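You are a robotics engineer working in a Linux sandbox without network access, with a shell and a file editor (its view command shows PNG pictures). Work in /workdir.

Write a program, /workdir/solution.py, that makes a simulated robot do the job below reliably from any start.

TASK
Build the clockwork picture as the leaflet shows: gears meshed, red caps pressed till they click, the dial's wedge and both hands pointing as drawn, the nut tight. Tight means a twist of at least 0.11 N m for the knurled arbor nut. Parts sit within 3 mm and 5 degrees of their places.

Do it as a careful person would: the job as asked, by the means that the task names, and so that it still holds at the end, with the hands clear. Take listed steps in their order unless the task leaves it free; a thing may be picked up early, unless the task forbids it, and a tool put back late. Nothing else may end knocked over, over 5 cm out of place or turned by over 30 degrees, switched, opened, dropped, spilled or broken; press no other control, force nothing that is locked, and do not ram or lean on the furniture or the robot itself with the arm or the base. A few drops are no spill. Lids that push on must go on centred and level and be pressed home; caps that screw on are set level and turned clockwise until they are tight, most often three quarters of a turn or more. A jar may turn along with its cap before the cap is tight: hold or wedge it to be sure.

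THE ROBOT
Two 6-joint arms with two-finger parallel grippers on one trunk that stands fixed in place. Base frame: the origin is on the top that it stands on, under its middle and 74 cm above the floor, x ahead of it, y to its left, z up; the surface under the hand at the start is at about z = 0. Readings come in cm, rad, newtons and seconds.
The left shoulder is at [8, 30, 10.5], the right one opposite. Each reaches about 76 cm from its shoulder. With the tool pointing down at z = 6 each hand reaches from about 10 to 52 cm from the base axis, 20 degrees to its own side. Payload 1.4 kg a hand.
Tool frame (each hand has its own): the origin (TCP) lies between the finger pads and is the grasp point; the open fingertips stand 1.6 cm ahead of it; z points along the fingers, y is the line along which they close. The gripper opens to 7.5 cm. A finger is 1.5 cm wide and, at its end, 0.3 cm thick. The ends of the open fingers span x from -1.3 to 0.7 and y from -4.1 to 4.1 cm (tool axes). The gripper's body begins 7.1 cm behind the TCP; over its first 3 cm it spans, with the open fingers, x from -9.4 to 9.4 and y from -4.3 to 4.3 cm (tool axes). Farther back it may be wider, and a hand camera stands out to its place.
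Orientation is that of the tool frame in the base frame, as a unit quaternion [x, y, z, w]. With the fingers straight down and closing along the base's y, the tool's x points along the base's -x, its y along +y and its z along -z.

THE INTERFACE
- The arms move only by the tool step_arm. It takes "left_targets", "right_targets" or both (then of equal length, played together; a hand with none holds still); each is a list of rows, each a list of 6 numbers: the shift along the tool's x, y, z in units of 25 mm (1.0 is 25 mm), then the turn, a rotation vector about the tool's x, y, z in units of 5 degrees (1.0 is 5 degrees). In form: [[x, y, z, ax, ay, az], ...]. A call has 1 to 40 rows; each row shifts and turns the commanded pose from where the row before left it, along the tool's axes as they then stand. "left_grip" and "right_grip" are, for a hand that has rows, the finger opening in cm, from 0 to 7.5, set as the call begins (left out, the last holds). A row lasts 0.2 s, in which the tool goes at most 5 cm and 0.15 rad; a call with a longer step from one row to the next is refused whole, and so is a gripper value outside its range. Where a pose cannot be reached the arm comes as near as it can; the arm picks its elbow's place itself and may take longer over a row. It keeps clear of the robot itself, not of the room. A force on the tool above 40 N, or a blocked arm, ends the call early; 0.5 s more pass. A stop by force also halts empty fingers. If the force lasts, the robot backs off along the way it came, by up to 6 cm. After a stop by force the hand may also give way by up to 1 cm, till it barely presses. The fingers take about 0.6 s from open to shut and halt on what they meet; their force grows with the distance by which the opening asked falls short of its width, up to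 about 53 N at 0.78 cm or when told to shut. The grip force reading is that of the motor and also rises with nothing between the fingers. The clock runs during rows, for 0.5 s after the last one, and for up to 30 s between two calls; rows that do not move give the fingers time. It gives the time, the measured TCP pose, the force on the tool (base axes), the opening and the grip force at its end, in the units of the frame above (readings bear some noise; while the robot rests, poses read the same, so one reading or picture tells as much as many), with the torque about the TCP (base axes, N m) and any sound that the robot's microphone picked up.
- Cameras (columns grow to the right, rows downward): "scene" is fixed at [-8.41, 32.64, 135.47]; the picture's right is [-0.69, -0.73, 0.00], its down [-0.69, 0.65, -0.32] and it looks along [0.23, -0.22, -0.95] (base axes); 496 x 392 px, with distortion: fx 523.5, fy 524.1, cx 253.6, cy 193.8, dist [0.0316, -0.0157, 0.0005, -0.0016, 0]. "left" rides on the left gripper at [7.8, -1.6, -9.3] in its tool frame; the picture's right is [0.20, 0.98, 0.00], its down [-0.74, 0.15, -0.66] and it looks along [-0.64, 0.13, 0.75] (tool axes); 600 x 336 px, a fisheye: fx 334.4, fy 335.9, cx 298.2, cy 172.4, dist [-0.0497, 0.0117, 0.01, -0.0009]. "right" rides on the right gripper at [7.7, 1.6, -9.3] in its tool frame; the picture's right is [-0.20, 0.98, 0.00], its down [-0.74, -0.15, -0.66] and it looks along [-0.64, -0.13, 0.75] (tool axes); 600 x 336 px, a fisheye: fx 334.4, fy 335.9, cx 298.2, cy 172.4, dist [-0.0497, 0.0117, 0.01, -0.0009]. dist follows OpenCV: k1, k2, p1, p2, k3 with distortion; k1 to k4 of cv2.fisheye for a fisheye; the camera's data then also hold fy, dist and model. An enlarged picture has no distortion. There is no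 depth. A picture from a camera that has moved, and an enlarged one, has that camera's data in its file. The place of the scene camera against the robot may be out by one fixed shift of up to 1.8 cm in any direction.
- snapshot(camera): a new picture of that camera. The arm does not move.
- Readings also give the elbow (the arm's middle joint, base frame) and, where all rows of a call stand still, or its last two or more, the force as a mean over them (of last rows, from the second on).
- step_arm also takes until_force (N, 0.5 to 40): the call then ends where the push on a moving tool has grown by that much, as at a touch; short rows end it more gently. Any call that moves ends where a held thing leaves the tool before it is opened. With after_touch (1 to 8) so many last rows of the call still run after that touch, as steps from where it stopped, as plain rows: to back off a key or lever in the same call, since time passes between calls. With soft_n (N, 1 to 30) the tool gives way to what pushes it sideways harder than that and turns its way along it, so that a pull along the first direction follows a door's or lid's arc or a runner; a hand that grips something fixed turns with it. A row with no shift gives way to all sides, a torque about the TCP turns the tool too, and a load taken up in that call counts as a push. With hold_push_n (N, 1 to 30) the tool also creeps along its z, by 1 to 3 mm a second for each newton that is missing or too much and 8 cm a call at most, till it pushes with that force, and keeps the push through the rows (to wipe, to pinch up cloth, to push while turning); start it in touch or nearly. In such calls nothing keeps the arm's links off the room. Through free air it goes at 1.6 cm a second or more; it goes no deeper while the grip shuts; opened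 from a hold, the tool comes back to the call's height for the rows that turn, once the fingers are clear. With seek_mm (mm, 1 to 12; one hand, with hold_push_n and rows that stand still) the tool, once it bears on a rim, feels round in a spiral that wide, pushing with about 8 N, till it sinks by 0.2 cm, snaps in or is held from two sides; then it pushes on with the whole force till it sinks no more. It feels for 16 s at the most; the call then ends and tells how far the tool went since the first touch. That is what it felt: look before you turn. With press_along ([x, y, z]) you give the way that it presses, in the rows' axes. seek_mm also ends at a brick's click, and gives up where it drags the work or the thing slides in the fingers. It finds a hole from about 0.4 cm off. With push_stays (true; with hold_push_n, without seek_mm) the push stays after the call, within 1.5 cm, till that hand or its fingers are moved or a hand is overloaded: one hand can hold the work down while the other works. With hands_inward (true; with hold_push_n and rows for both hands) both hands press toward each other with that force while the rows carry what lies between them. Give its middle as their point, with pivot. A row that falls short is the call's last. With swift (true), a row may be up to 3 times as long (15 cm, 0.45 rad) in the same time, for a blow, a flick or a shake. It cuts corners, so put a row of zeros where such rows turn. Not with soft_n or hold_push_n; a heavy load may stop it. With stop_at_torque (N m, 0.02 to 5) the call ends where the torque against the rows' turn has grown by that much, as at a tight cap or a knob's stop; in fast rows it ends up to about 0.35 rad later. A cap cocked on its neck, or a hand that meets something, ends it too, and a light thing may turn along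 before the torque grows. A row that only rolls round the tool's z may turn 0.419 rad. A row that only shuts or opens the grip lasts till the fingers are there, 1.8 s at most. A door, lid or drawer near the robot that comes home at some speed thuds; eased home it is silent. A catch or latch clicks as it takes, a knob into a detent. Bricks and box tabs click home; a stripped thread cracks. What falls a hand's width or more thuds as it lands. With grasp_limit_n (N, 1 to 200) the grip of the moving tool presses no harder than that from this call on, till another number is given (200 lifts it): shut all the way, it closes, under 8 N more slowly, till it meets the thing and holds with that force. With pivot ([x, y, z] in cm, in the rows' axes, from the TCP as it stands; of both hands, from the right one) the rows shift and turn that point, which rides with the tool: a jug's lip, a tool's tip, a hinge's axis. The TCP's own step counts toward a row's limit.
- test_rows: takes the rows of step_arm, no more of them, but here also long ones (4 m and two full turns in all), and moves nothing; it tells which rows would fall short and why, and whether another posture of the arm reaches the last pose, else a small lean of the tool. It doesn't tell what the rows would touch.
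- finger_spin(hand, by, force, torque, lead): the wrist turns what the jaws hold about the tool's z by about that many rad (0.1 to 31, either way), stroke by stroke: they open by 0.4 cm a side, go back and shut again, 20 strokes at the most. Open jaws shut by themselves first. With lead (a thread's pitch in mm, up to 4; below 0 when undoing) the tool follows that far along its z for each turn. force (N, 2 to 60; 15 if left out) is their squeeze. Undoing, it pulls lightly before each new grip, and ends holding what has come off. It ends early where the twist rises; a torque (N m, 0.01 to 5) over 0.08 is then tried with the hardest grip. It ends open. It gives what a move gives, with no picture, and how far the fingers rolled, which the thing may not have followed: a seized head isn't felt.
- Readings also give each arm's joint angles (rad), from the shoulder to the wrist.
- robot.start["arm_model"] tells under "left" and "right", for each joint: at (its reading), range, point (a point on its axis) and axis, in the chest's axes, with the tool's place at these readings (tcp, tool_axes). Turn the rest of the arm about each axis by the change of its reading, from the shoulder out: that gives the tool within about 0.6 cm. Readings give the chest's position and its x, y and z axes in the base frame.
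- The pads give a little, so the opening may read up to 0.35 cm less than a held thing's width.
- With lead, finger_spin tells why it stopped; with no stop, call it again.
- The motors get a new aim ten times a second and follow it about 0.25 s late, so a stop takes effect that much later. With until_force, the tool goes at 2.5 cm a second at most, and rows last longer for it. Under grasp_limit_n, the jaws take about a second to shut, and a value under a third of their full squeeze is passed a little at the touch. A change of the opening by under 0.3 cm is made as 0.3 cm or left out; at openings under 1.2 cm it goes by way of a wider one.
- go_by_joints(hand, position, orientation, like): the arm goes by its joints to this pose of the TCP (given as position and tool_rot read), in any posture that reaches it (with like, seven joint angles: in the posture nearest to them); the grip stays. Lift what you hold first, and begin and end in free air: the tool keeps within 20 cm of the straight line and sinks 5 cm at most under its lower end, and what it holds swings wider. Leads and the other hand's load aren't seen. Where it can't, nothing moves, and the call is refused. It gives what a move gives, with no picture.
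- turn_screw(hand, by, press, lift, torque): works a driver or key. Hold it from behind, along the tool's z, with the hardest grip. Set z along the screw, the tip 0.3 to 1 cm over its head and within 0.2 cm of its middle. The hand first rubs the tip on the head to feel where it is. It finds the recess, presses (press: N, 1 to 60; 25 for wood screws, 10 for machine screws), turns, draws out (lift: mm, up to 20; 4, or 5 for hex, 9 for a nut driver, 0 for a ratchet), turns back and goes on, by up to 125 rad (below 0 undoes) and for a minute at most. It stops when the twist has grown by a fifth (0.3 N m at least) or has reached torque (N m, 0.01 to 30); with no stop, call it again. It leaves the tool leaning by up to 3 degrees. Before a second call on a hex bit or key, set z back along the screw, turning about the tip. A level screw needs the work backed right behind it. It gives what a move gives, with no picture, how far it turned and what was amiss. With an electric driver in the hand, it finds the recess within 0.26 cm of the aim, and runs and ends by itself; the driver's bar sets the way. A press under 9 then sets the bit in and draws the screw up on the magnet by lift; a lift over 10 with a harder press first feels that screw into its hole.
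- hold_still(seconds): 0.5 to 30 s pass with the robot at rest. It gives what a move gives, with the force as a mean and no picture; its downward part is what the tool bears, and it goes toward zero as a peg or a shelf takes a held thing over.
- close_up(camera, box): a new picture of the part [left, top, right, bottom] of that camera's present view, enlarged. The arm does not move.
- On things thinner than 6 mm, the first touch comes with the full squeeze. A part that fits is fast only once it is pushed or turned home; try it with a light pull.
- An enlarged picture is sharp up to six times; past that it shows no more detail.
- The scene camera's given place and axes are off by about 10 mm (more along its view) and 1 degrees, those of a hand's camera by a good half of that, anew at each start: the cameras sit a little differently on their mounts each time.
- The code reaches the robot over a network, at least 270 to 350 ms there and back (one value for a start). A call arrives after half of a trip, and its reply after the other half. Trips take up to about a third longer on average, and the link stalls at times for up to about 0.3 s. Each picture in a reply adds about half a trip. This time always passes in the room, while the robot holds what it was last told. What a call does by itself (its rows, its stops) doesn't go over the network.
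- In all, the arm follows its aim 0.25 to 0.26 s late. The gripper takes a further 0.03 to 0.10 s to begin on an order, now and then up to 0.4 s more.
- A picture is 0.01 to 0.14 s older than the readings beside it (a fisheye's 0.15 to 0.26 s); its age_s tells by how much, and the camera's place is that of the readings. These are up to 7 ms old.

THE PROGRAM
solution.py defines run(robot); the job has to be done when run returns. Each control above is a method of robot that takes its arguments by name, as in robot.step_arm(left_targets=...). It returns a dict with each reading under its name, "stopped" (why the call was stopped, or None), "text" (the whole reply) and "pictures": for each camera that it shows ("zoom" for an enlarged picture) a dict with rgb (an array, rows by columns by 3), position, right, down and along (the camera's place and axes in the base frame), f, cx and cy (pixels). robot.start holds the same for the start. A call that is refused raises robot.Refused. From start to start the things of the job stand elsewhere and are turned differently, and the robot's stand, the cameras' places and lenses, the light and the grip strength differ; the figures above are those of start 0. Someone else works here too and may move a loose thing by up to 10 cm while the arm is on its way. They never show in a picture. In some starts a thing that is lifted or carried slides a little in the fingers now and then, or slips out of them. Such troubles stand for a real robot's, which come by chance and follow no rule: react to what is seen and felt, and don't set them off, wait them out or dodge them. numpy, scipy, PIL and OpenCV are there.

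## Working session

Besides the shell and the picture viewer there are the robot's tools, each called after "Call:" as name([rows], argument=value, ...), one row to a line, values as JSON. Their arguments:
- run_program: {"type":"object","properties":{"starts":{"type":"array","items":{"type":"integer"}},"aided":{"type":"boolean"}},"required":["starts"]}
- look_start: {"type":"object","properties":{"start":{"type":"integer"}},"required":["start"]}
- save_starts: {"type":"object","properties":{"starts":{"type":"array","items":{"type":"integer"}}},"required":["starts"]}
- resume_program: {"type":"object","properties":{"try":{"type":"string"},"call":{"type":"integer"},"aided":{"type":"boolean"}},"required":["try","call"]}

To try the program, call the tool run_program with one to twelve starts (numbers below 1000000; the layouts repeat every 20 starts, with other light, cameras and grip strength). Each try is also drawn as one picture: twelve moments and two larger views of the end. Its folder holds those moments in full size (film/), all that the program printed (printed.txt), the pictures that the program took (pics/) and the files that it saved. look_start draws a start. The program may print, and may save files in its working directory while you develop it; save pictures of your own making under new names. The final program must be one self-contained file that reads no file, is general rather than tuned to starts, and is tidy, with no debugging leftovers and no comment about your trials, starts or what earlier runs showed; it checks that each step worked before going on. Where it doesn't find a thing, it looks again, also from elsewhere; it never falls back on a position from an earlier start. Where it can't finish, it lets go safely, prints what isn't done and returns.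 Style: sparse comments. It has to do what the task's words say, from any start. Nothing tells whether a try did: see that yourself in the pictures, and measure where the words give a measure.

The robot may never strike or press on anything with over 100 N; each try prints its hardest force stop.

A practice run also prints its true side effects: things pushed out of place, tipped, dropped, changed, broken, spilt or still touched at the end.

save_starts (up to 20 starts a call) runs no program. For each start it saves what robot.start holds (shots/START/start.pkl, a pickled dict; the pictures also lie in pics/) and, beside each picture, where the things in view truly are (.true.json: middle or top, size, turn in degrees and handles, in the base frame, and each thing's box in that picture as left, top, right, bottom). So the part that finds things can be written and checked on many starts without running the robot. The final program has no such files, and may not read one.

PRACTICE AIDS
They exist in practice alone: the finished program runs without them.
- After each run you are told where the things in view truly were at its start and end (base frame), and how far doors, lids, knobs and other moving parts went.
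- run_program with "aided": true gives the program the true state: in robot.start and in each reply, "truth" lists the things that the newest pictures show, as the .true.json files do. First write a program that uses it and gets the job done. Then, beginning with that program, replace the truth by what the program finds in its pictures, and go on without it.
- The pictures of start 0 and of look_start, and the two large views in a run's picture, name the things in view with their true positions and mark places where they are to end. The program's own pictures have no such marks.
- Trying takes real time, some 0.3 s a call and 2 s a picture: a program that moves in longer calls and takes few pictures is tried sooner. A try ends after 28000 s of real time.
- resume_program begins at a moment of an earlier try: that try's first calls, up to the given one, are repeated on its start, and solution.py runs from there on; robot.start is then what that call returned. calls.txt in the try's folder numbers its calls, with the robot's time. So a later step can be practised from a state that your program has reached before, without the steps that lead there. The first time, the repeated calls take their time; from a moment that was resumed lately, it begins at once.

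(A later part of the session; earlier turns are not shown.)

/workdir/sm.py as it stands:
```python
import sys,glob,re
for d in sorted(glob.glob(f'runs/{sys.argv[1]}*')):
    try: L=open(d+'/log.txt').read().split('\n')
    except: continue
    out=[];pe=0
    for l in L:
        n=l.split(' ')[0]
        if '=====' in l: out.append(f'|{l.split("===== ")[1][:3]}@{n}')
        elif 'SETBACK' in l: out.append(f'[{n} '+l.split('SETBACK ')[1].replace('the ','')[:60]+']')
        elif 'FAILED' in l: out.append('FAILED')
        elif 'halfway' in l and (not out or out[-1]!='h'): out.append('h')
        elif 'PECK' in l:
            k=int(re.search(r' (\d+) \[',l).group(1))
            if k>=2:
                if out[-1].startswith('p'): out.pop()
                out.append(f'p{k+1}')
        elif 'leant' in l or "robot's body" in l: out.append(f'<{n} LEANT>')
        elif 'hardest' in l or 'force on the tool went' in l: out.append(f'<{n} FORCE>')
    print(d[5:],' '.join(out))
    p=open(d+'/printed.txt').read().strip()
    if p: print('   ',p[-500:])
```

Call:
run_program(starts=[5012,5013,5014,5015,5016,5017,5018,5019,5020,5021,5025,5027], aided=true)

```text
start 5012: the program ran to its end; ended at 898 s after 476 calls; force stops 0; side effects: none; picture: runs/016_start5012/film.png
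truly, at the start (base frame, cm): painted slate with axles middle [34.2, 6.2, 2.6], turned -93.0 degrees; brass gear wheel middle [44.5, 45.0, 1.4], turned 29.0 degrees; silver gear wheel middle [30.4, 34.1, 1.4], turned -89.0 degrees; copper gear wheel middle [42.8, 33.8, 1.4], turned 170.0 degrees; black gear wheel middle [31.9, 47.0, 1.4], turned -114.0 degrees; blue gear wheel middle [16.8, 40.9, 0.8], turned 166.0 degrees; clock dial middle [45.4, -19.4, 0.9], turned -157.0 degrees; black hour hand middle [37.9, -12.7, 1.1], turned -73.0 degrees; blue minute hand middle [46.0, -36.0, 0.5], turned -65.0 degrees; red axle cap middle [25.7, -37.9, 0.7], turned 97.0 degrees; red axle cap middle [34.0, -18.8, 1.3], turned 172.0 degrees; red axle cap middle [25.8, -24.3, 1.3], turned 51.0 degrees; red axle cap middle [25.7, -30.2, 1.3], turned -43.0 degrees; red axle cap middle [28.9, -10.9, 1.3], turned -162.0 degrees; knurled arbor nut middle [32.3, -25.1, 1.2], turned 32.0 degrees; gear wheel board middle [35.6, 34.7, 0.3], turned -89.0 degrees
truly, at the end (base frame, cm): painted slate with axles middle [34.2, 6.2, 2.6], turned -93.0 degrees; brass gear wheel middle [33.5, 15.2, 2.5], turned -93.0 degrees; silver gear wheel middle [30.3, 11.2, 2.5], turned 151.0 degrees; copper gear wheel middle [33.0, 7.6, 2.5], turned 24.0 degrees; black gear wheel middle [34.2, 3.5, 2.5], turned 127.0 degrees; blue gear wheel middle [31.6, 0.9, 2.5], turned 2.0 degrees; clock dial middle [38.0, -3.2, 2.0], turned -93.0 degrees; black hour hand middle [38.0, -3.9, 2.9], turned 177.0 degrees; blue minute hand middle [38.0, -2.3, 3.8], turned -4.0 degrees; red axle cap middle [31.6, 0.9, 4.0], turned 165.0 degrees; red axle cap middle [30.3, 11.2, 4.0], turned 27.0 degrees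; red axle cap middle [33.0, 7.6, 4.0], turned 29.0 degrees; red axle cap middle [34.2, 3.5, 4.0], turned 93.0 degrees; red axle cap middle [33.5, 15.3, 4.0], turned -24.0 degrees; knurled arbor nut middle [38.0, -3.2, 4.9], turned -7.0 degrees; gear wheel board middle [35.6, 34.7, 0.3], turned -89.0 degrees

start 5013: the program ran to its end; ended at 1212 s after 677 calls; force stops 0; side effects: none; picture: runs/016_start5013/film.png
truly, at the start (base frame, cm): painted slate with axles middle [32.2, 1.7, 2.6], turned -17.0 degrees; brass gear wheel middle [40.4, 45.5, 1.4], turned -3.0 degrees; silver gear wheel middle [30.8, 43.2, 1.4], turned 180.0 degrees; copper gear wheel middle [26.3, 32.9, 1.4], turned -102.0 degrees; black gear wheel middle [39.4, 33.5, 1.4], turned 100.0 degrees; blue gear wheel middle [22.3, 41.2, 0.8], turned 164.0 degrees; clock dial middle [28.3, -22.6, 1.1], turned -87.0 degrees; black hour hand middle [33.0, -35.1, 1.1], turned 141.0 degrees; blue minute hand middle [37.2, -17.2, 1.1], turned -150.0 degrees; red axle cap middle [23.9, -31.5, 0.7], turned 6.0 degrees; red axle cap middle [34.1, -23.9, 1.3], turned 42.0 degrees; red axle cap middle [45.2, -23.3, 0.7], turned 65.0 degrees; red axle cap middle [39.6, -34.7, 1.3], turned 12.0 degrees; red axle cap middle [25.0, -36.5, 1.3], turned 11.0 degrees; knurled arbor nut middle [30.3, -15.3, 1.2], turned -109.0 degrees; gear wheel board middle [34.5, 34.5, 0.3], turned -90.0 degrees
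truly, at the end (base frame, cm): painted slate with axles middle [32.1, 1.7, 2.6], turned -17.0 degrees; brass gear wheel middle [23.2, 3.3, 2.5], turned -66.0 degrees; silver gear wheel middle [26.4, -0.8, 2.5], turned 108.0 degrees; copper gear wheel middle [30.5, 1.0, 2.5], turned -164.0 degrees; black gear wheel middle [34.7, 1.2, 2.5], turned 68.0 degrees; blue gear wheel middle [36.6, -2.1, 2.5], turned 169.0 degrees; clock dial middle [42.2, 3.1, 2.0], turned -17.0 degrees; black hour hand middle [42.9, 2.9, 2.9], turned -107.0 degrees; blue minute hand middle [41.3, 3.4, 3.8], turned 72.0 degrees; red axle cap middle [30.5, 0.9, 4.0], turned 116.0 degrees; red axle cap middle [23.2, 3.2, 4.0], turned 177.0 degrees; red axle cap middle [26.3, -0.8, 4.0], turned 53.0 degrees; red axle cap middle [34.7, 1.2, 4.0], turned 166.0 degrees; red axle cap middle [36.7, -2.1, 4.0], turned 102.0 degrees; knurled arbor nut middle [42.2, 3.1, 4.9], turned 127.0 degrees; gear wheel board middle [34.5, 34.5, 0.3], turned -90.0 degrees

start 5014: the program ran to its end; ended at 1282 s after 658 calls; force stops 0; side effects: none; picture: runs/016_start5014/film.png
truly, at the start (base frame, cm): painted slate with axles middle [35.0, 16.3, 2.6], turned -92.0 degrees; brass gear wheel middle [39.1, 54.9, 1.4], turned 71.0 degrees; silver gear wheel middle [12.6, 44.3, 0.8], turned 85.0 degrees; copper gear wheel middle [39.3, 37.0, 1.4], turned -90.0 degrees; black gear wheel middle [41.8, 44.3, 1.4], turned 115.0 degrees; blue gear wheel middle [28.9, 48.1, 1.4], turned 5.0 degrees; clock dial middle [38.5, -6.5, 1.1], turned 180.0 degrees; black hour hand middle [32.8, -13.4, 1.1], turned 72.0 degrees; blue minute hand middle [40.8, -17.9, 1.1], turned -90.0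 degrees; red axle cap middle [28.1, -24.1, 1.3], turned 128.0 degrees; red axle cap middle [27.0, -18.9, 1.3], turned -8.0 degrees; red axle cap middle [28.1, 0.5, 0.7], turned -94.0 degrees; red axle cap middle [45.4, -6.7, 0.7], turned 129.0 degrees; red axle cap middle [43.0, -12.6, 1.3], turned 56.0 degrees; knurled arbor nut middle [44.8, -23.6, 0.9], turned -99.0 degrees; napkin middle [30.0, -40.3, 2.0], its own corners [[29.1, -31.5, 0.1], [27.7, -38.5, 0.6], [29.0, -50.7, 0.1], [38.1, -34.4, 0.1]], 24% lying open
truly, at the end (base frame, cm): painted slate with axles middle [35.0, 16.3, 2.6], turned -92.0 degrees; brass gear wheel middle [34.0, 25.3, 2.5], turned 89.0 degrees; silver gear wheel middle [31.0, 21.2, 2.5], turned 125.0 degrees; copper gear wheel middle [33.8, 17.6, 2.5], turned -120.0 degrees; black gear wheel middle [35.1, 13.6, 2.5], turned -38.0 degrees; blue gear wheel middle [32.5, 10.9, 2.5], turned -77.0 degrees; clock dial middle [39.0, 6.9, 2.0], turned -92.0 degrees; black hour hand middle [39.0, 6.3, 2.9], turned 177.0 degrees; blue minute hand middle [39.0, 7.9, 3.8], turned -2.0 degrees; red axle cap middle [35.1, 13.6, 4.0], turned -134.0 degrees; red axle cap middle [33.8, 17.6, 4.0], turned 108.0 degrees; red axle cap middle [32.5, 10.9, 4.0], turned 151.0 degrees; red axle cap middle [34.0, 25.3, 4.0], turned 162.0 degrees; red axle cap middle [30.9, 21.2, 4.0], turned 101.0 degrees; knurled arbor nut middle [39.0, 7.0, 4.9], turned -132.0 degrees; napkin middle [30.0, -40.3, 2.0], its own corners [[29.1, -31.5, 0.1], [27.7, -38.5, 0.6], [29.0, -50.7, 0.1], [38.1, -34.4, 0.1]], 24% lying open

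start 5015: the program ran to its end; ended at 1139 s after 604 calls; force stops 0; side effects: none; picture: runs/016_start5015/film.png
truly, at the start (base frame, cm): painted slate with axles middle [35.3, 6.7, 2.6], turned -89.0 degrees; brass gear wheel middle [42.8, 46.0, 1.4], turned 92.0 degrees; silver gear wheel middle [24.6, 34.5, 1.3], turned 175.0 degrees; copper gear wheel middle [43.7, 33.4, 1.4], turned -12.0 degrees; black gear wheel middle [31.6, 25.9, 1.4], turned -89.0 degrees; blue gear wheel middle [16.4, 42.3, 0.8], turned -12.0 degrees; clock dial middle [36.3, -12.9, 1.1], turned -86.0 degrees; black hour hand middle [23.5, -29.3, 0.5], turned 38.0 degrees; blue minute hand middle [28.2, -22.0, 1.1], turned -23.0 degrees; red axle cap middle [33.1, -32.1, 1.3], turned 74.0 degrees; red axle cap middle [43.6, -20.5, 1.3], turned -158.0 degrees; red axle cap middle [29.0, -34.5, 1.3], turned 155.0 degrees; red axle cap middle [25.7, -12.4, 1.3], turned -72.0 degrees; red axle cap middle [31.8, -20.5, 1.3], turned 92.0 degrees; knurled arbor nut middle [33.0, -26.1, 1.2], turned 17.0 degrees; gear wheel board middle [34.5, 34.5, 0.3], turned -90.0 degrees
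truly, at the end (base frame, cm): painted slate with axles middle [35.3, 6.7, 2.6], turned -89.0 degrees; brass gear wheel middle [33.9, 15.6, 2.5], turned -73.0 degrees; silver gear wheel middle [31.1, 11.4, 2.5], turned 158.0 degrees; copper gear wheel middle [34.0, 8.0, 2.5], turned -138.0 degrees; black gear wheel middle [35.5, 4.0, 2.5], turned -143.0 degrees; blue gear wheel middle [33.1, 1.2, 2.5], turned -49.0 degrees; clock dial middle [39.7, -2.5, 2.0], turned -90.0 degrees; black hour hand middle [39.8, -3.1, 2.9], turned -179.0 degrees; blue minute hand middle [39.8, -1.5, 3.8], turned 1.0 degrees; red axle cap middle [35.5, 4.0, 4.0], turned 124.0 degrees; red axle cap middle [34.0, 8.0, 4.0], turned -74.0 degrees; red axle cap middle [33.1, 1.2, 4.0], turned -71.0 degrees; red axle cap middle [33.9, 15.6, 4.0], turned 73.0 degrees; red axle cap middle [31.0, 11.4, 4.0], turned 163.0 degrees; knurled arbor nut middle [39.7, -2.4, 4.9], turned -48.0 degrees; gear wheel board middle [34.5, 34.5, 0.3], turned -90.0 degrees

start 5016: the program ran to its end; ended at 564 s after 253 calls; force stops 0; side effects: none; picture: runs/016_start5016/film.png
truly, at the start (base frame, cm): painted slate with axles middle [29.5, 0.0, 2.6], turned -90.0 degrees; brass gear wheel middle [35.9, 30.4, 1.4], turned 157.0 degrees; silver gear wheel middle [15.8, 31.4, 0.8], turned -144.0 degrees; copper gear wheel middle [38.3, 19.1, 1.4], turned -161.0 degrees; black gear wheel middle [27.8, 22.3, 1.4], turned -104.0 degrees; blue gear wheel middle [24.3, 37.0, 1.4], turned -90.0 degrees; clock dial middle [33.6, -25.3, 1.1], turned -79.0 degrees; black hour hand middle [28.7, -40.2, 1.1], turned 140.0 degrees; blue minute hand middle [21.4, -38.1, 1.1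], turned 23.0 degrees; red axle cap middle [29.4, -16.1, 0.7], turned -165.0 degrees; red axle cap middle [36.4, -16.6, 1.0], turned -170.0 degrees; red axle cap middle [26.1, -23.2, 1.3], turned 50.0 degrees; red axle cap middle [41.8, -38.4, 0.7], turned 106.0 degrees; red axle cap middle [23.7, -32.9, 1.3], turned 118.0 degrees; knurled arbor nut middle [28.4, -34.2, 1.2], turned 115.0 degrees; clock parts board middle [30.2, -29.6, 0.3], turned -93.0 degrees
truly, at the end (base frame, cm): painted slate with axles middle [29.5, 0.0, 2.6], turned -90.0 degrees; brass gear wheel middle [28.3, 9.0, 2.5], turned 41.0 degrees; silver gear wheel middle [15.8, 31.4, 0.8], turned -144.0 degrees; copper gear wheel middle [38.3, 19.1, 1.4], turned -161.0 degrees; black gear wheel middle [27.8, 22.3, 1.4], turned -105.0 degrees; blue gear wheel middle [24.3, 37.0, 1.4], turned -90.0 degrees; clock dial middle [33.6, -25.3, 1.1], turned -79.0 degrees; black hour hand middle [28.7, -40.2, 1.1], turned 140.0 degrees; blue minute hand middle [21.4, -38.1, 1.1], turned 23.0 degrees; red axle cap middle [29.4, -16.1, 0.7], turned -165.0 degrees; red axle cap middle [36.4, -16.6, 1.0], turned -170.0 degrees; red axle cap middle [26.1, -23.2, 1.3], turned 50.0 degrees; red axle cap middle [41.8, -38.4, 0.7], turned 106.0 degrees; red axle cap middle [23.7, -32.9, 1.3], turned 118.0 degrees; knurled arbor nut middle [28.4, -34.2, 1.2], turned 115.0 degrees; gear wheel board middle [29.5, 29.5, 0.3], turned -90.0 degrees

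start 5017: the program ran to its end; ended at 992 s after 519 calls; force stops 0; side effects: none; picture: runs/016_start5017/film.png
truly, at the start (base frame, cm): painted slate with axles middle [31.3, 9.5, 2.6], turned -87.0 degrees; brass gear wheel middle [39.4, 49.5, 1.4], turned -151.0 degrees; silver gear wheel middle [8.3, 47.5, 0.8], turned 18.0 degrees; copper gear wheel middle [37.5, 29.7, 1.4], turned 103.0 degrees; black gear wheel middle [20.9, 28.6, 1.4], turned -171.0 degrees; blue gear wheel middle [25.4, 44.1, 1.4], turned 55.0 degrees; clock dial middle [33.9, -11.3, 1.1], turned -17.0 degrees; black hour hand middle [20.0, -23.7, 1.1], turned 176.0 degrees; blue minute hand middle [18.9, -10.2, 0.8], turned 115.0 degrees; red axle cap middle [25.9, -25.5, 1.3], turned 37.0 degrees; red axle cap middle [30.9, -21.7, 1.3], turned 87.0 degrees; red axle cap middle [20.8, -31.1, 1.3], turned -152.0 degrees; red axle cap middle [36.7, -28.4, 1.3], turned -134.0 degrees; red axle cap middle [39.3, -17.5, 1.0], turned -85.0 degrees; knurled arbor nut middle [34.8, -33.3, 1.2], turned -150.0 degrees; gear wheel board middle [30.1, 39.6, 0.3], turned -91.0 degrees
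truly, at the end (base frame, cm): painted slate with axles middle [31.3, 9.5, 2.6], turned -87.0 degrees; brass gear wheel middle [29.7, 18.5, 2.5], turned 76.0 degrees; silver gear wheel middle [26.9, 14.1, 2.5], turned 159.0 degrees; copper gear wheel middle [30.1, 10.8, 2.5], turned 126.0 degrees; black gear wheel middle [31.7, 6.9, 2.5], turned 179.0 degrees; blue gear wheel middle [29.3, 3.9, 2.5], turned -23.0 degrees; clock dial middle [36.0, 0.6, 2.0], turned -87.0 degrees; black hour hand middle [36.1, -0.1, 2.9], turned -177.0 degrees; blue minute hand middle [36.0, 1.5, 3.8], turned 3.0 degrees; red axle cap middle [30.0, 10.8, 4.0], turned -164.0 degrees; red axle cap middle [29.7, 18.4, 4.0], turned 108.0 degrees; red axle cap middle [29.3, 4.0, 4.0], turned -161.0 degrees; red axle cap middle [31.7, 6.9, 4.0], turned 72.0 degrees; red axle cap middle [26.9, 14.1, 4.0], turned 31.0 degrees; knurled arbor nut middle [36.1, 0.5, 4.9], turned -52.0 degrees; gear wheel board middle [30.1, 39.6, 0.3], turned -91.0 degrees

start 5018: the program ran to its end; ended at 960 s after 499 calls; force stops 0; side effects: none; picture: runs/016_start5018/film.png
truly, at the start (base frame, cm): painted slate with axles middle [30.8, 10.4, 2.6], turned -92.0 degrees; brass gear wheel middle [29.7, 49.8, 1.4], turned 91.0 degrees; silver gear wheel middle [24.3, 39.0, 1.4], turned -90.0 degrees; copper gear wheel middle [29.2, 31.6, 1.4], turned 119.0 degrees; black gear wheel middle [39.7, 44.0, 1.2], turned 143.0 degrees; blue gear wheel middle [17.0, 44.6, 0.8], turned 174.0 degrees; clock dial middle [38.5, -8.9, 1.1], turned 133.0 degrees; black hour hand middle [25.8, -6.4, 0.8], turned 87.0 degrees; blue minute hand middle [28.6, -11.1, 1.1], turned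 118.0 degrees; red axle cap middle [36.9, -28.6, 1.3], turned 75.0 degrees; red axle cap middle [20.1, -25.0, 1.3], turned -168.0 degrees; red axle cap middle [19.2, -20.9, 0.9], turned 68.0 degrees; red axle cap middle [19.3, -16.2, 1.0], turned 58.0 degrees; red axle cap middle [18.7, -33.2, 0.7], turned 58.0 degrees; knurled arbor nut middle [20.6, -6.3, 0.9], turned -105.0 degrees; gear wheel board middle [29.5, 39.5, 0.3], turned -90.0 degrees
truly, at the end (base frame, cm): painted slate with axles middle [30.8, 10.4, 2.6], turned -92.0 degrees; brass gear wheel middle [29.9, 19.4, 2.5], turned 23.0 degrees; silver gear wheel middle [26.9, 15.3, 2.5], turned -85.0 degrees; copper gear wheel middle [29.6, 11.7, 2.5], turned 81.0 degrees; black gear wheel middle [31.0, 7.7, 2.5], turned 174.0 degrees; blue gear wheel middle [28.4, 5.0, 2.5], turned 117.0 degrees; clock dial middle [34.9, 1.0, 2.0], turned -92.0 degrees; black hour hand middle [34.8, 0.3, 2.9], turned 178.0 degrees; blue minute hand middle [34.9, 1.9, 3.8], turned -2.0 degrees; red axle cap middle [31.0, 7.7, 4.0], turned -72.0 degrees; red axle cap middle [26.8, 15.3, 4.0], turned -96.0 degrees; red axle cap middle [29.6, 11.7, 4.0], turned 60.0 degrees; red axle cap middle [29.9, 19.4, 4.0], turned 40.0 degrees; red axle cap middle [28.4, 5.0, 4.0], turned -131.0 degrees; knurled arbor nut middle [34.9, 1.0, 4.9], turned -80.0 degrees; gear wheel board middle [29.5, 39.5, 0.3], turned -90.0 degrees

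start 5019: the program ran to its end; ended at 759 s after 475 calls; force stops 0; side effects: none; picture: runs/016_start5019/film.png
truly, at the start (base frame, cm): painted slate with axles middle [26.1, 4.7, 2.6], turned 3.0 degrees; brass gear wheel middle [37.8, 46.7, 1.4], turned 57.0 degrees; silver gear wheel middle [25.0, 40.4, 1.4], turned 93.0 degrees; copper gear wheel middle [36.6, 29.2, 1.4], turned -65.0 degrees; black gear wheel middle [28.4, 34.4, 1.4], turned 21.0 degrees; blue gear wheel middle [12.9, 46.4, 0.8], turned -133.0 degrees; clock dial middle [37.7, -9.9, 1.1], turned -148.0 degrees; black hour hand middle [19.0, -29.4, 0.7], turned 138.0 degrees; blue minute hand middle [38.7, -29.3, 1.1], turned 175.0 degrees; red axle cap middle [27.6, -19.2, 1.3], turned 144.0 degrees; red axle cap middle [41.8, -24.2, 0.7], turned -124.0 degrees; red axle cap middle [34.1, -30.3, 1.3], turned 82.0 degrees; red axle cap middle [28.6, -28.9, 1.3], turned 10.0 degrees; red axle cap middle [20.4, -19.8, 1.3], turned -78.0 degrees; knurled arbor nut middle [25.1, -9.0, 1.2], turned -164.0 degrees; gear wheel board middle [29.5, 39.5, 0.3], turned -90.0 degrees
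truly, at the end (base frame, cm): painted slate with axles middle [26.1, 4.7, 2.6], turned 3.0 degrees; brass gear wheel middle [17.1, 3.0, 2.5], turned -79.0 degrees; silver gear wheel middle [21.5, 0.3, 2.5], turned 9.0 degrees; copper gear wheel middle [24.8, 3.4, 2.5], turned -126.0 degrees; black gear wheel middle [28.7, 5.0, 2.5], turned 19.0 degrees; blue gear wheel middle [31.6, 2.7, 2.5], turned 165.0 degrees; clock dial middle [35.1, 9.4, 2.1], turned 3.0 degrees; black hour hand middle [18.9, -29.3, 0.7], turned 141.0 degrees; blue minute hand middle [39.0, -29.2, 1.1], turned 176.0 degrees; red axle cap middle [21.5, 0.3, 4.0], turned -144.0 degrees; red axle cap middle [31.6, 2.6, 4.0], turned -9.0 degrees; red axle cap middle [28.7, 5.0, 4.0], turned -136.0 degrees; red axle cap middle [24.8, 3.4, 4.0], turned 87.0 degrees; red axle cap middle [17.2, 3.0, 4.0], turned 1.0 degrees; knurled arbor nut middle [25.1, -9.0, 1.2], turned -164.0 degrees; gear wheel board middle [29.5, 39.5, 0.3], turned -90.0 degrees

start 5020: the program ran to its end; ended at 1001 s after 519 calls; force stops 0; side effects: none; picture: runs/016_start5020/film.png
truly, at the start (base frame, cm): painted slate with axles middle [29.1, 0.2, 2.6], turned -87.0 degrees; brass gear wheel middle [40.3, 30.7, 1.2], turned 85.0 degrees; silver gear wheel middle [17.0, 32.1, 0.8], turned 179.0 degrees; copper gear wheel middle [40.1, 40.7, 1.2], turned -28.0 degrees; black gear wheel middle [24.3, 24.3, 1.4], turned -26.0 degrees; blue gear wheel middle [24.3, 37.0, 1.4], turned -90.0 degrees; clock dial middle [30.1, -18.4, 1.1], turned 172.0 degrees; black hour hand middle [28.3, -41.8, 1.1], turned 130.0 degrees; blue minute hand middle [38.7, -38.8, 1.4], turned 103.0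 degrees; red axle cap middle [20.7, -32.8, 1.3], turned 103.0 degrees; red axle cap middle [40.2, -32.0, 0.7], turned -179.0 degrees; red axle cap middle [27.9, -29.1, 1.3], turned -169.0 degrees; red axle cap middle [36.9, -26.7, 1.3], turned 95.0 degrees; knurled arbor nut middle [39.9, -18.7, 0.7], turned -147.0 degrees; gear wheel board middle [29.5, 29.5, 0.3], turned -90.0 degrees; clock parts board middle [29.5, -29.5, 0.3], turned -90.0 degrees
truly, at the end (base frame, cm): painted slate with axles middle [29.1, 0.2, 2.6], turned -87.0 degrees; brass gear wheel middle [27.4, 9.2, 2.5], turned 11.0 degrees; silver gear wheel middle [24.7, 4.8, 2.5], turned 38.0 degrees; copper gear wheel middle [27.8, 1.5, 2.5], turned -174.0 degrees; black gear wheel middle [29.4, -2.4, 2.5], turned -72.0 degrees; blue gear wheel middle [27.1, -5.3, 2.5], turned 145.0 degrees; clock dial middle [33.9, -8.8, 2.0], turned -87.0 degrees; black hour hand middle [34.0, -9.5, 2.9], turned -177.0 degrees; blue minute hand middle [33.8, -7.8, 3.8], turned 3.0 degrees; red axle cap middle [27.8, 1.5, 4.0], turned 78.0 degrees; red axle cap middle [27.1, -5.3, 4.0], turned 104.0 degrees; red axle cap middle [29.5, -2.4, 4.0], turned -40.0 degrees; red axle cap middle [24.7, 4.8, 4.0], turned -87.0 degrees; red axle cap middle [27.4, 9.2, 4.0], turned 156.0 degrees; knurled arbor nut middle [33.9, -8.7, 4.9], turned 148.0 degrees; clock parts board middle [29.5, -29.5, 0.3], turned -90.0 degrees

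start 5021: the program ran to its end; ended at 976 s after 514 calls; force stops 0; side effects: none; picture: runs/016_start5021/film.png
truly, at the start (base frame, cm): painted slate with axles middle [26.1, 14.4, 2.6], turned 170.0 degrees; brass gear wheel middle [38.0, 48.3, 1.4], turned -104.0 degrees; silver gear wheel middle [25.6, 41.7, 1.4], turned 5.0 degrees; copper gear wheel middle [25.1, 30.4, 1.4], turned -105.0 degrees; black gear wheel middle [39.5, 35.3, 1.3], turned -111.0 degrees; blue gear wheel middle [16.6, 48.2, 0.8], turned -116.0 degrees; clock dial middle [34.0, -6.7, 1.0], turned 98.0 degrees; black hour hand middle [33.4, -26.2, 1.1], turned -91.0 degrees; blue minute hand middle [28.0, -19.0, 1.1], turned 64.0 degrees; red axle cap middle [27.8, -8.6, 1.3], turned -136.0 degrees; red axle cap middle [18.7, -23.1, 0.7], turned 84.0 degrees; red axle cap middle [20.4, -7.3, 1.3], turned 90.0 degrees; red axle cap middle [29.0, -27.9, 1.3], turned -68.0 degrees; red axle cap middle [18.7, -30.7, 0.7], turned 150.0 degrees; knurled arbor nut middle [38.3, -22.8, 1.2], turned 88.0 degrees; gear wheel board middle [29.5, 39.5, 0.3], turned -90.0 degrees
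truly, at the end (base frame, cm): painted slate with axles middle [26.1, 14.4, 2.6], turned 170.0 degrees; brass gear wheel middle [35.2, 14.0, 2.5], turned -174.0 degrees; silver gear wheel middle [31.5, 17.7, 2.5], turned -35.0 degrees; copper gear wheel middle [27.7, 15.3, 2.5], turned 164.0 degrees; black gear wheel middle [23.5, 14.6, 2.5], turned -69.0 degrees; blue gear wheel middle [21.1, 17.6, 2.5], turned 139.0 degrees; clock dial middle [16.4, 11.7, 2.0], turned 170.0 degrees; black hour hand middle [15.6, 11.9, 2.9], turned 80.0 degrees; blue minute hand middle [17.3, 11.5, 3.8], turned -100.0 degrees; red axle cap middle [35.2, 14.0, 4.0], turned -162.0 degrees; red axle cap middle [27.6, 15.4, 4.0], turned -149.0 degrees; red axle cap middle [31.6, 17.6, 4.0], turned 94.0 degrees; red axle cap middle [23.5, 14.6, 4.0], turned -64.0 degrees; red axle cap middle [21.1, 17.6, 4.0], turned -24.0 degrees; knurled arbor nut middle [16.3, 11.7, 4.9], turned -29.0 degrees; gear wheel board middle [29.5, 39.5, 0.3], turned -90.0 degrees

start 5025: the program ran to its end; ended at 962 s after 507 calls; force stops 0; side effects: none; picture: runs/016_start5025/film.png
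truly, at the start (base frame, cm): painted slate with axles middle [26.6, 0.8, 2.6], turned -173.0 degrees; brass gear wheel middle [45.5, 41.6, 1.2], turned -142.0 degrees; silver gear wheel middle [21.4, 38.2, 0.8], turned 74.0 degrees; copper gear wheel middle [31.4, 21.6, 1.3], turned 15.0 degrees; black gear wheel middle [36.1, 47.7, 1.2], turned -34.0 degrees; blue gear wheel middle [29.5, 34.0, 1.4], turned -178.0 degrees; clock dial middle [35.9, -16.1, 1.1], turned 59.0 degrees; black hour hand middle [28.7, -28.6, 1.1], turned 165.0 degrees; blue minute hand middle [39.7, -24.3, 1.1], turned 49.0 degrees; red axle cap middle [24.3, -16.1, 1.0], turned -141.0 degrees; red axle cap middle [44.8, -24.3, 0.7], turned -106.0 degrees; red axle cap middle [40.2, -35.3, 1.3], turned 55.0 degrees; red axle cap middle [45.2, -14.4, 0.7], turned -97.0 degrees; red axle cap middle [36.7, -40.8, 0.8], turned -13.0 degrees; knurled arbor nut middle [33.0, -32.9, 1.2], turned -144.0 degrees; clock parts board middle [34.5, -24.5, 0.3], turned -90.0 degrees
truly, at the end (base frame, cm): painted slate with axles middle [26.6, 0.8, 2.6], turned -173.0 degrees; brass gear wheel middle [35.4, 3.1, 2.5], turned 170.0 degrees; silver gear wheel middle [30.8, 5.5, 2.5], turned -46.0 degrees; copper gear wheel middle [27.8, 2.1, 2.5], turned 39.0 degrees; black gear wheel middle [24.0, 0.3, 2.5], turned -122.0 degrees; blue gear wheel middle [20.9, 2.4, 2.5], turned 108.0 degrees; clock dial middle [18.0, -4.6, 2.0], turned -173.0 degrees; black hour hand middle [17.2, -4.7, 2.9], turned 97.0 degrees; blue minute hand middle [18.9, -4.5, 3.8], turned -84.0 degrees; red axle cap middle [30.8, 5.5, 4.0], turned 150.0 degrees; red axle cap middle [27.7, 2.2, 4.0], turned -133.0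 degrees; red axle cap middle [24.0, 0.2, 4.0], turned -171.0 degrees; red axle cap middle [35.4, 3.1, 4.0], turned -80.0 degrees; red axle cap middle [20.9, 2.4, 4.0], turned -35.0 degrees; knurled arbor nut middle [18.0, -4.6, 4.9], turned -89.0 degrees; gear wheel board middle [34.5, 34.5, 0.3], turned -90.0 degrees

start 5027: the program ran to its end; ended at 1103 s after 564 calls; force stops 0; side effects: none; picture: runs/016_start5027/film.png
truly, at the start (base frame, cm): painted slate with axles middle [34.8, 16.2, 2.6], turned -90.0 degrees; brass gear wheel middle [41.0, 52.3, 1.4], turned -176.0 degrees; silver gear wheel middle [21.5, 46.4, 0.8], turned -86.0 degrees; copper gear wheel middle [43.7, 36.0, 1.4], turned -91.0 degrees; black gear wheel middle [28.4, 56.8, 1.4], turned -111.0 degrees; blue gear wheel middle [29.0, 47.9, 1.4], turned 39.0 degrees; clock dial middle [23.8, -25.9, 0.9], turned -106.0 degrees; black hour hand middle [24.1, -10.4, 0.8], turned 148.0 degrees; blue minute hand middle [45.9, -12.6, 0.5], turned -89.0 degrees; red axle cap middle [35.8, -27.9, 0.9], turned -110.0 degrees; red axle cap middle [40.1, -17.2, 1.3], turned -108.0 degrees; red axle cap middle [43.3, -26.7, 1.3], turned -160.0 degrees; red axle cap middle [23.9, -16.7, 0.7], turned 47.0 degrees; red axle cap middle [36.4, -19.5, 1.3], turned 117.0 degrees; knurled arbor nut middle [26.0, -5.8, 1.2], turned 76.0 degrees; napkin middle [30.0, -40.3, 2.0], its own corners [[29.1, -31.5, 0.1], [27.7, -38.5, 0.6], [29.0, -50.7, 0.1], [38.1, -34.4, 0.1]], 24% lying open
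truly, at the end (base frame, cm): painted slate with axles middle [34.9, 16.2, 2.6], turned -90.0 degrees; brass gear wheel middle [33.5, 25.2, 2.5], turned 106.0 degrees; silver gear wheel middle [30.7, 20.9, 2.5], turned -81.0 degrees; copper gear wheel middle [33.6, 17.5, 2.5], turned 161.0 degrees; black gear wheel middle [35.0, 13.5, 2.5], turned -179.0 degrees; blue gear wheel middle [32.6, 10.7, 2.5], turned -27.0 degrees; clock dial middle [39.3, 7.0, 2.0], turned -89.0 degrees; black hour hand middle [39.3, 6.3, 2.9], turned 180.0 degrees; blue minute hand middle [39.2, 7.9, 3.8], turned 0.0 degrees; red axle cap middle [32.6, 10.7, 4.0], turned 31.0 degrees; red axle cap middle [33.6, 25.2, 4.0], turned 50.0 degrees; red axle cap middle [35.1, 13.5, 4.0], turned -111.0 degrees; red axle cap middle [30.7, 20.9, 4.0], turned -20.0 degrees; red axle cap middle [33.6, 17.5, 4.0], turned -101.0 degrees; knurled arbor nut middle [39.2, 7.0, 4.9], turned 139.0 degrees; napkin middle [30.0, -40.3, 2.0], its own corners [[29.1, -31.5, 0.1], [27.7, -38.5, 0.6], [29.0, -50.7, 0.1], [38.1, -34.4, 0.1]], 24% lying open
```

```bash
cd /workdir; python sm.py 016; for d in runs/016*; do tail -1 $d/log.txt | cut -c1-100; done
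```

```text
016_start5012 |bra@53 |sil@74 |cop@95 [104 copper gear left fingers ] |bla@127 p4 |blu@157 p3 |cap@184 |cap@204 |cap@228 |cap@254 |cap@277 |dia@297 |hou@318 |min@342 |nut@365
016_start5013 |bra@52 |sil@73 |cop@97 |bla@121 |blu@142 |cap@169 |cap@190 |cap@211 |cap@232 |cap@252 |dia@272 [302 dial does not line up ] h |hou@333 |min@355 |nut@382
016_start5014 |bra@53 |sil@77 |cop@101 |bla@125 p3 |blu@152 |cap@176 p5 [205 cap does not go on ] h |cap@270 h |cap@307 |cap@327 h |cap@364 h |dia@402 |hou@427 [445 slate is not where it was ] h p3 |min@494 |nut@522 h
016_start5015 |bra@54 p3 |sil@81 p3 |cop@108 p8 |bla@150 |blu@174 |cap@195 |cap@215 |cap@239 |cap@259 |cap@282 |dia@306 |hou@330 [336 fingers do not get round hour hand ] [342 fingers do not get round hour hand ] |min@369 |nut@394
016_start5016 |bra@57 |sil@78 [78 silver gear is out of reach ] [92 silver gear is out of reach ] [105 silver gear is out of reach ] [118 silver gear is out of reach ] [132 silver gear is out of reach ] [146 silver gear is out of reach ] [160 silver gear is out of reach ] [174 silver gear is out of reach ] [187 silver gear is out of reach ] [200 silver gear is out of reach ] [212 silver gear is out of reach ] [225 silver gear is out of reach ] [239 silver gear is out of reach ] [252 silver gear is out of reach ] FAILED
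016_start5017 |bra@56 [65 brass gear left fingers ] |sil@88 |cop@109 |bla@130 |blu@151 |cap@178 h |cap@224 <226 LEANT> <228 LEANT> <230 LEANT> <231 LEANT> h |cap@261 |cap@282 |cap@306 |dia@326 p3 |hou@353 |min@377 |nut@402
016_start5018 |bra@58 p7 |sil@97 |cop@119 |bla@143 p4 |blu@176 |cap@200 |cap@220 |cap@244 p3 |cap@273 |cap@293 |dia@314 |hou@335 |min@360 |nut@385
016_start5019 |bra@52 p3 |sil@79 |cop@100 |bla@122 |blu@146 |cap@170 |cap@191 |cap@214 |cap@234 |cap@266 h |dia@321 |hou@346 <348 LEANT> <350 LEANT> <352 LEANT> [352 fingers do not get round hour hand ] <353 LEANT> [359 hour hand is not where it was ] <360 LEANT> <362 LEANT> <364 LEANT> <365 LEANT> [365 fingers do not get round hour hand ] [376 hour hand is not where it was ] <380 LEANT> <382 LEANT> <384 LEANT> [384 fingers do not get round hour hand ] <385 LEANT> <387 LEANT> <389 LEANT> <391 LEANT> <393 LEANT> [394 no grasp on hour hand was settled ] <395 LEANT> <397 LEANT> <399 LEANT> <401 LEANT> <403 LEANT> [404 no grasp on hour hand was settled ] <405 LEANT> <407 LEANT> <409 LEANT> <411 LEANT> <413 LEANT> [414 no grasp on hour hand was settled ] <415 LEANT> <417 LEANT> <419 LEANT> <421 LEANT> <423 LEANT> [424 no grasp on hour hand was settled ] <425 LEANT> <427 LEANT> <429 LEANT> <431 LEANT> <433 LEANT> [434 no grasp on hour hand was settled ] <435 LEANT> <437 LEANT> <439 LEANT> <441 LEANT> <443 LEANT> [444 no grasp on hour hand was settled ] <445 LEANT> <447 LEANT> <449 LEANT> <451 LEANT> <453 LEANT> [454 no grasp on hour hand was settled ] <455 LEANT> <457 LEANT> <459 LEANT> <461 LEANT> <463 LEANT> [464 no grasp on hour hand was settled ] <465 LEANT> <467 LEANT> <469 LEANT> <471 LEANT> <473 LEANT> [474 no grasp on hour hand was settled ] FAILED
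016_start5020 |bra@52 |sil@75 <78 LEANT> <80 LEANT> [80 fingers do not get round silver gear ] <83 LEANT> <85 LEANT> [85 fingers do not get round silver gear ] |cop@106 |bla@127 p3 |blu@154 |cap@184 |cap@208 |cap@228 |cap@248 |cap@269 h |dia@323 |hou@344 |min@367 h |nut@406
016_start5021 |bra@53 |sil@77 |cop@98 |bla@119 |blu@143 p4 |cap@173 |cap@193 |cap@213 h |cap@254 |cap@284 h |dia@321 |hou@342 |min@370 |nut@391
016_start5025 |bra@54 |sil@78 p4 |cop@108 |bla@129 |blu@153 |cap@177 p4 |cap@207 |cap@233 |cap@254 |cap@274 h |dia@309 |hou@330 |min@355 p4 |nut@386
016_start5027 |bra@60 |sil@81 |cop@102 |bla@126 |blu@147 |cap@168 h |cap@211 |cap@232 h |cap@269 h |cap@306 |dia@330 |hou@354 [359 hour hand is not where it was ] |min@396 [403 fingers do not get round minute hand ] h [428 minute hand is not where it was ] |nut@455
The clockwork picture is built.
Not done: hour hand, minute hand
The clockwork picture is built.
The clockwork picture is built.
Not done: silver gear, copper gear, black gear, blue gear, cap, cap, cap, cap, cap, dial, hour hand,
The clockwork picture is built.
The clockwork picture is built.
Not done: hour hand, minute hand, nut
The clockwork picture is built.
The clockwork picture is built.
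The clockwork picture is built.
The clockwork picture is built.
```

```bash
cd /workdir && awk '$1>=346 && $1<=386' runs/016_start5019/log.txt | cut -c1-250 | grep -v "scan\|wide"; echo; awk '$1>=75 && $1<=92' runs/016_start5020/log.txt | cut -c1-250; echo; tail -12 runs/016_start5013/log.txt | cut -c1-200
```

```text
346 on slate dial 0.77 248.47 [9.24 4.28 -0.07] [0.04 -0.02 -0.07] [0.10 0.27 0.18]
346 ===== hour hand
346 choose hour hand [(162, 'r', False), (133, 'r', True)]
347    step left 16 [26.27 35.85 13.17] F [0.81 0.51 0.78] 6.82   t=583
348    step right 16 [16.98 -27.43 9.92] F [0.80 -1.00 0.80] 3.04  right hand out of reach, approached as far as the arm can: row 14 (row 14: the arm would meet the robot's body; short by 1.6 cm and 0.0 rad) t=586
349 look hour hand 0.74 151.76 [19.37 -28.91 0.53] [0.16 -0.29 -0.47] 22.62
349 choose hour hand [(160, 'r', False), (127, 'r', True)]
350    step right 6 [16.96 -27.47 9.81] F [-0.20 0.30 0.50] 3.04  right hand out of reach, approached as far as the arm can: row 1 (row 1: the arm would meet the robot's body; short by 1.4 cm and 0.035 rad) t=588
351 look hour hand 0.73 149.85 [19.38 -28.93 0.53] [0.02 -0.02 -0.00] 22.75
352    step right 23 [16.96 -27.47 9.81] F [0.50 0.30 0.40] 3.04  right hand out of reach, approached as far as the arm can: row 1 (row 1: the arm would meet the robot's body; short by 0.3 cm and 0.0 rad) t=590
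352 grasp miss [-2.05 0.99 -7.74] 7.53
352 SETBACK the fingers do not get round the hour hand 
352 choose hour hand [(148, 'r', False), (150, 'r', True)]
353    step right 34 [16.88 -27.68 10.39] F [-0.70 -1.10 -0.70] 3.04  right hand out of reach, approached as far as the arm can: row 15 (row 15: the arm would meet the robot's body; short by 0.1 cm and 0.07 rad) t=594
354 look hour hand 0.17 37.27 [20.15 -27.45 0.85] [0.77 1.48 0.32] 29.35
359 SETBACK the hour hand is not where it was 
359 choose hour hand [(92, 'r', False), (46, 'r', True)]
360    step right 11 [17.01 -27.62 10.37] F [-0.30 -0.10 -0.70] 3.04  right hand out of reach, approached as far as the arm can: row 1 (row 1: the arm would meet the robot's body; short by 2.7 cm and 0.035 rad) t=602
361 look hour hand 0.78 130.30 [39.40 -28.48 0.35] [0.04 -0.07 0.05] 1.66
361 choose hour hand [(91, 'r', False), (47, 'r', True)]
362    step right 18 [17.01 -27.62 10.38] F [0.10 -0.10 -0.40] 3.04  right hand out of reach, approached as far as the arm can: row 1 (row 1: the arm would meet the robot's body; short by 1.4 cm and 0.017 rad) t=603
363 look hour hand 0.79 132.07 [39.37 -28.48 0.37] [-0.03 -0.00 0.02] 1.71
364    step right 40 [17.01 -27.62 10.38] F [-0.20 -0.20 -0.50] 3.04  right hand out of reach, approached as far as the arm can: row 1 (row 1: the arm would meet the robot's body; short by 0.4 cm and 0.0 rad) t=605
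365    step right 25 [17.01 -27.62 10.38] F [-0.80 0.20 0.40] 3.04  right hand out of reach, approached as far as the arm can: row 1 (row 1: the arm would meet the robot's body; short by 0.4 cm and 0.0 rad) t=606
365 grasp miss [19.58 7.06 -11.52] 19.63
365 SETBACK the fingers do not get round the hour hand 
365 choose hour hand [(109, 'r', False), (72, 'r', True)]
366    step right 21 [39.61 -28.30 5.80] F [-0.80 1.40 1.00] 3.04   t=611
367 look hour hand 0.67 135.78 [39.05 -28.23 0.65] [-0.32 0.25 0.28] 1.22
376 SETBACK the hour hand is not where it was 
377    step right 8 [35.45 -20.09 13.95] F [1.02 0.30 -0.12] 0.00   t=625
379 choose hour hand [(153, 'r', False), (154, 'r', True)]
380    step right 35 [17.11 -27.61 9.98] F [-0.50 0.10 0.00] 3.00 stopped in row 34 (right hand): the arm was blocked (arm near the robot's body) right hand out of reach, approached as far as the arm can: row 34 (row 34: the arm would meet the robot'
381 look hour hand 0.76 165.64 [19.54 -28.92 0.59] [0.34 0.03 0.11] 24.85
381 choose hour hand [(149, 'r', False), (163, 'r', True)]
382    step right 6 [17.25 -27.81 8.62] F [-0.40 0.60 0.70] 3.00  right hand out of reach, approached as far as the arm can: row 2 (row 2: the arm would meet the robot's body; short by 1.4 cm and 0.017 rad) t=636
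383 look hour hand 0.71 154.29 [19.56 -28.88 0.61] [0.01 0.04 0.02] 24.94
384    step right 20 [17.25 -27.81 8.62] F [-1.00 0.20 0.70] 3.00  right hand out of reach, approached as far as the arm can: row 1 (row 1: the arm would meet the robot's body; short by 0.4 cm and 0.0 rad) t=638
384 grasp miss [0.78 -0.73 -6.73] 2.32
384 SETBACK the fingers do not get round the hour hand 
384 choose hour hand [(180, 'r', False), (149, 'r', True)]
385    step right 34 [17.13 -27.56 10.45] F [-0.20 1.10 -0.70] 3.00  right hand out of reach, approached as far as the arm can: row 9 (row 9: the arm would meet the robot's body; short by 0.0 cm and 0.087 rad) t=641
386 look hour hand 0.67 143.61 [19.63 -28.87 0.66] [0.07 0.01 0.06] 24.31
386 choose hour hand [(176, 'r', False), (154, 'r', True)]

75 on slate brass gear 0.84 391.95 [-9.00 -1.19 0.08] [0.00 0.01 0.01] [-0.02 0.05 0.22]
75 ===== silver gear
75 choose silver gear [(93, 'l', False), (33, 'l', True)]
76    step left 17 [17.80 31.95 6.36] F [-0.20 0.50 0.10] 3.49   t=129
77 look silver gear 0.72 228.23 [17.33 31.99 0.48] [-0.43 0.03 -0.20] 0.93
77 choose silver gear [(107, 'l', False), (47, 'l', True)]
78    step left 4 [17.29 31.80 4.28] F [-0.60 -0.30 0.80] 3.49  left hand out of reach, approached as far as the arm can: row 3 (row 3: the arm would meet the robot's body; short by 0.5 cm and 0.0 rad) t=131
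79 look silver gear 0.74 231.21 [17.32 32.00 0.47] [-0.01 0.01 -0.02] 1.04
80    step left 8 [17.29 31.80 4.28] F [0.60 -0.10 0.70] 3.49  left hand out of reach, approached as far as the arm can: row 1 (row 1: the arm would meet the robot's body; short by 0.3 cm and 0.0 rad) t=133
80 grasp miss [-0.13 -0.02 -2.23] 0.75
80 SETBACK the fingers do not get round the silver gear 
80 choose silver gear [(111, 'l', False), (52, 'l', True)]
81    step left 38 [17.25 31.95 6.18] F [0.10 0.10 0.40] 3.49   t=142
82 look silver gear 0.75 238.59 [17.05 31.76 0.42] [-0.26 -0.24 -0.05] 0.39
82 choose silver gear [(117, 'l', False), (57, 'l', True)]
83    step left 4 [17.13 31.78 4.53] F [0.50 0.10 0.70] 3.49  left hand out of reach, approached as far as the arm can: row 3 (row 3: the arm would meet the robot's body; short by 0.8 cm and 0.0 rad) t=144
84 look silver gear 0.75 237.41 [17.06 31.73 0.42] [0.01 -0.02 -0.00] 0.31
85    step left 8 [17.13 31.77 4.53] F [-0.10 0.20 0.30] 3.49  left hand out of reach, approached as far as the arm can: row 2 (row 2: the arm would meet the robot's body; short by 0.3 cm and 0.0 rad) t=146
85 grasp miss [-0.02 -0.06 -2.54] 0.57
85 SETBACK the fingers do not get round the silver gear 
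85 choose silver gear [(125, 'l', False), (66, 'l', True)]
86    step left 12 [17.14 32.67 6.02] F [0.30 0.00 0.60] 3.49   t=149
87 look silver gear 0.88 278.05 [16.89 31.63 0.51] [-0.17 -0.11 0.09] 0.80
87 choose silver gear [(128, 'l', False), (69, 'l', True)]
88    step left 3 [17.17 32.10 3.82] F [-0.20 0.60 0.40] 3.49   t=151
89 look silver gear 0.74 234.14 [16.92 31.59 0.53] [0.02 -0.04 0.02] 0.70
90    step left 7 [16.97 31.84 2.29] F [-0.30 -0.20 -0.30] 3.49   t=154
90 grasp miss [-0.01 0.03 -0.10] 0.29
91    step left 4 [16.99 31.81 2.21] F [0.39 1.14 0.83] 1.65   t=156
92    step left 4 [17.24 32.05 3.79] F [0.20 -0.70 -2.20] 1.65   t=158

668    step left 3 [42.18 3.12 6.10] F [2.70 -2.50 0.60] 3.99   t=1196
669    step left 4 [42.19 3.11 6.10] F [2.78 -2.86 0.40] 2.38   t=1198
670    step left 13 [42.13 3.06 6.05] F [-3.00 3.30 0.40] 2.38 stopped in row 2 (left hand): the torque grew by the amount asked  t=1199
670 roll 1.05 0.03 miss [-0.12 -0.03 -0.03] [-3.00 3.30 0.40] 
671    step left 4 [42.22 3.03 6.21] F [-1.98 1.73 -1.01] 3.99   t=1201
672    step left 3 [42.16 2.97 6.63] F [-1.60 0.40 -0.70] 3.99   t=1202
673    step left 5 [41.98 3.00 8.97] F [2.30 -1.50 0.70] 3.99   t=1204
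674 sight 0.91 332.03 0.12
675 on slate hour hand 0.92 41.26 [9.13 4.48 1.37] [-0.19 -0.08 0.57] [5.28 -1.66 -73.03]
676 on slate minute hand 0.92 42.49 [9.14 4.47 1.33] [0.14 0.04 -0.43] [0.89 6.66 85.99]
677    step left 23 [26.28 36.31 12.94] F [1.42 -0.08 0.61] 3.99   t=1212
Not done: hour hand, minute hand
```

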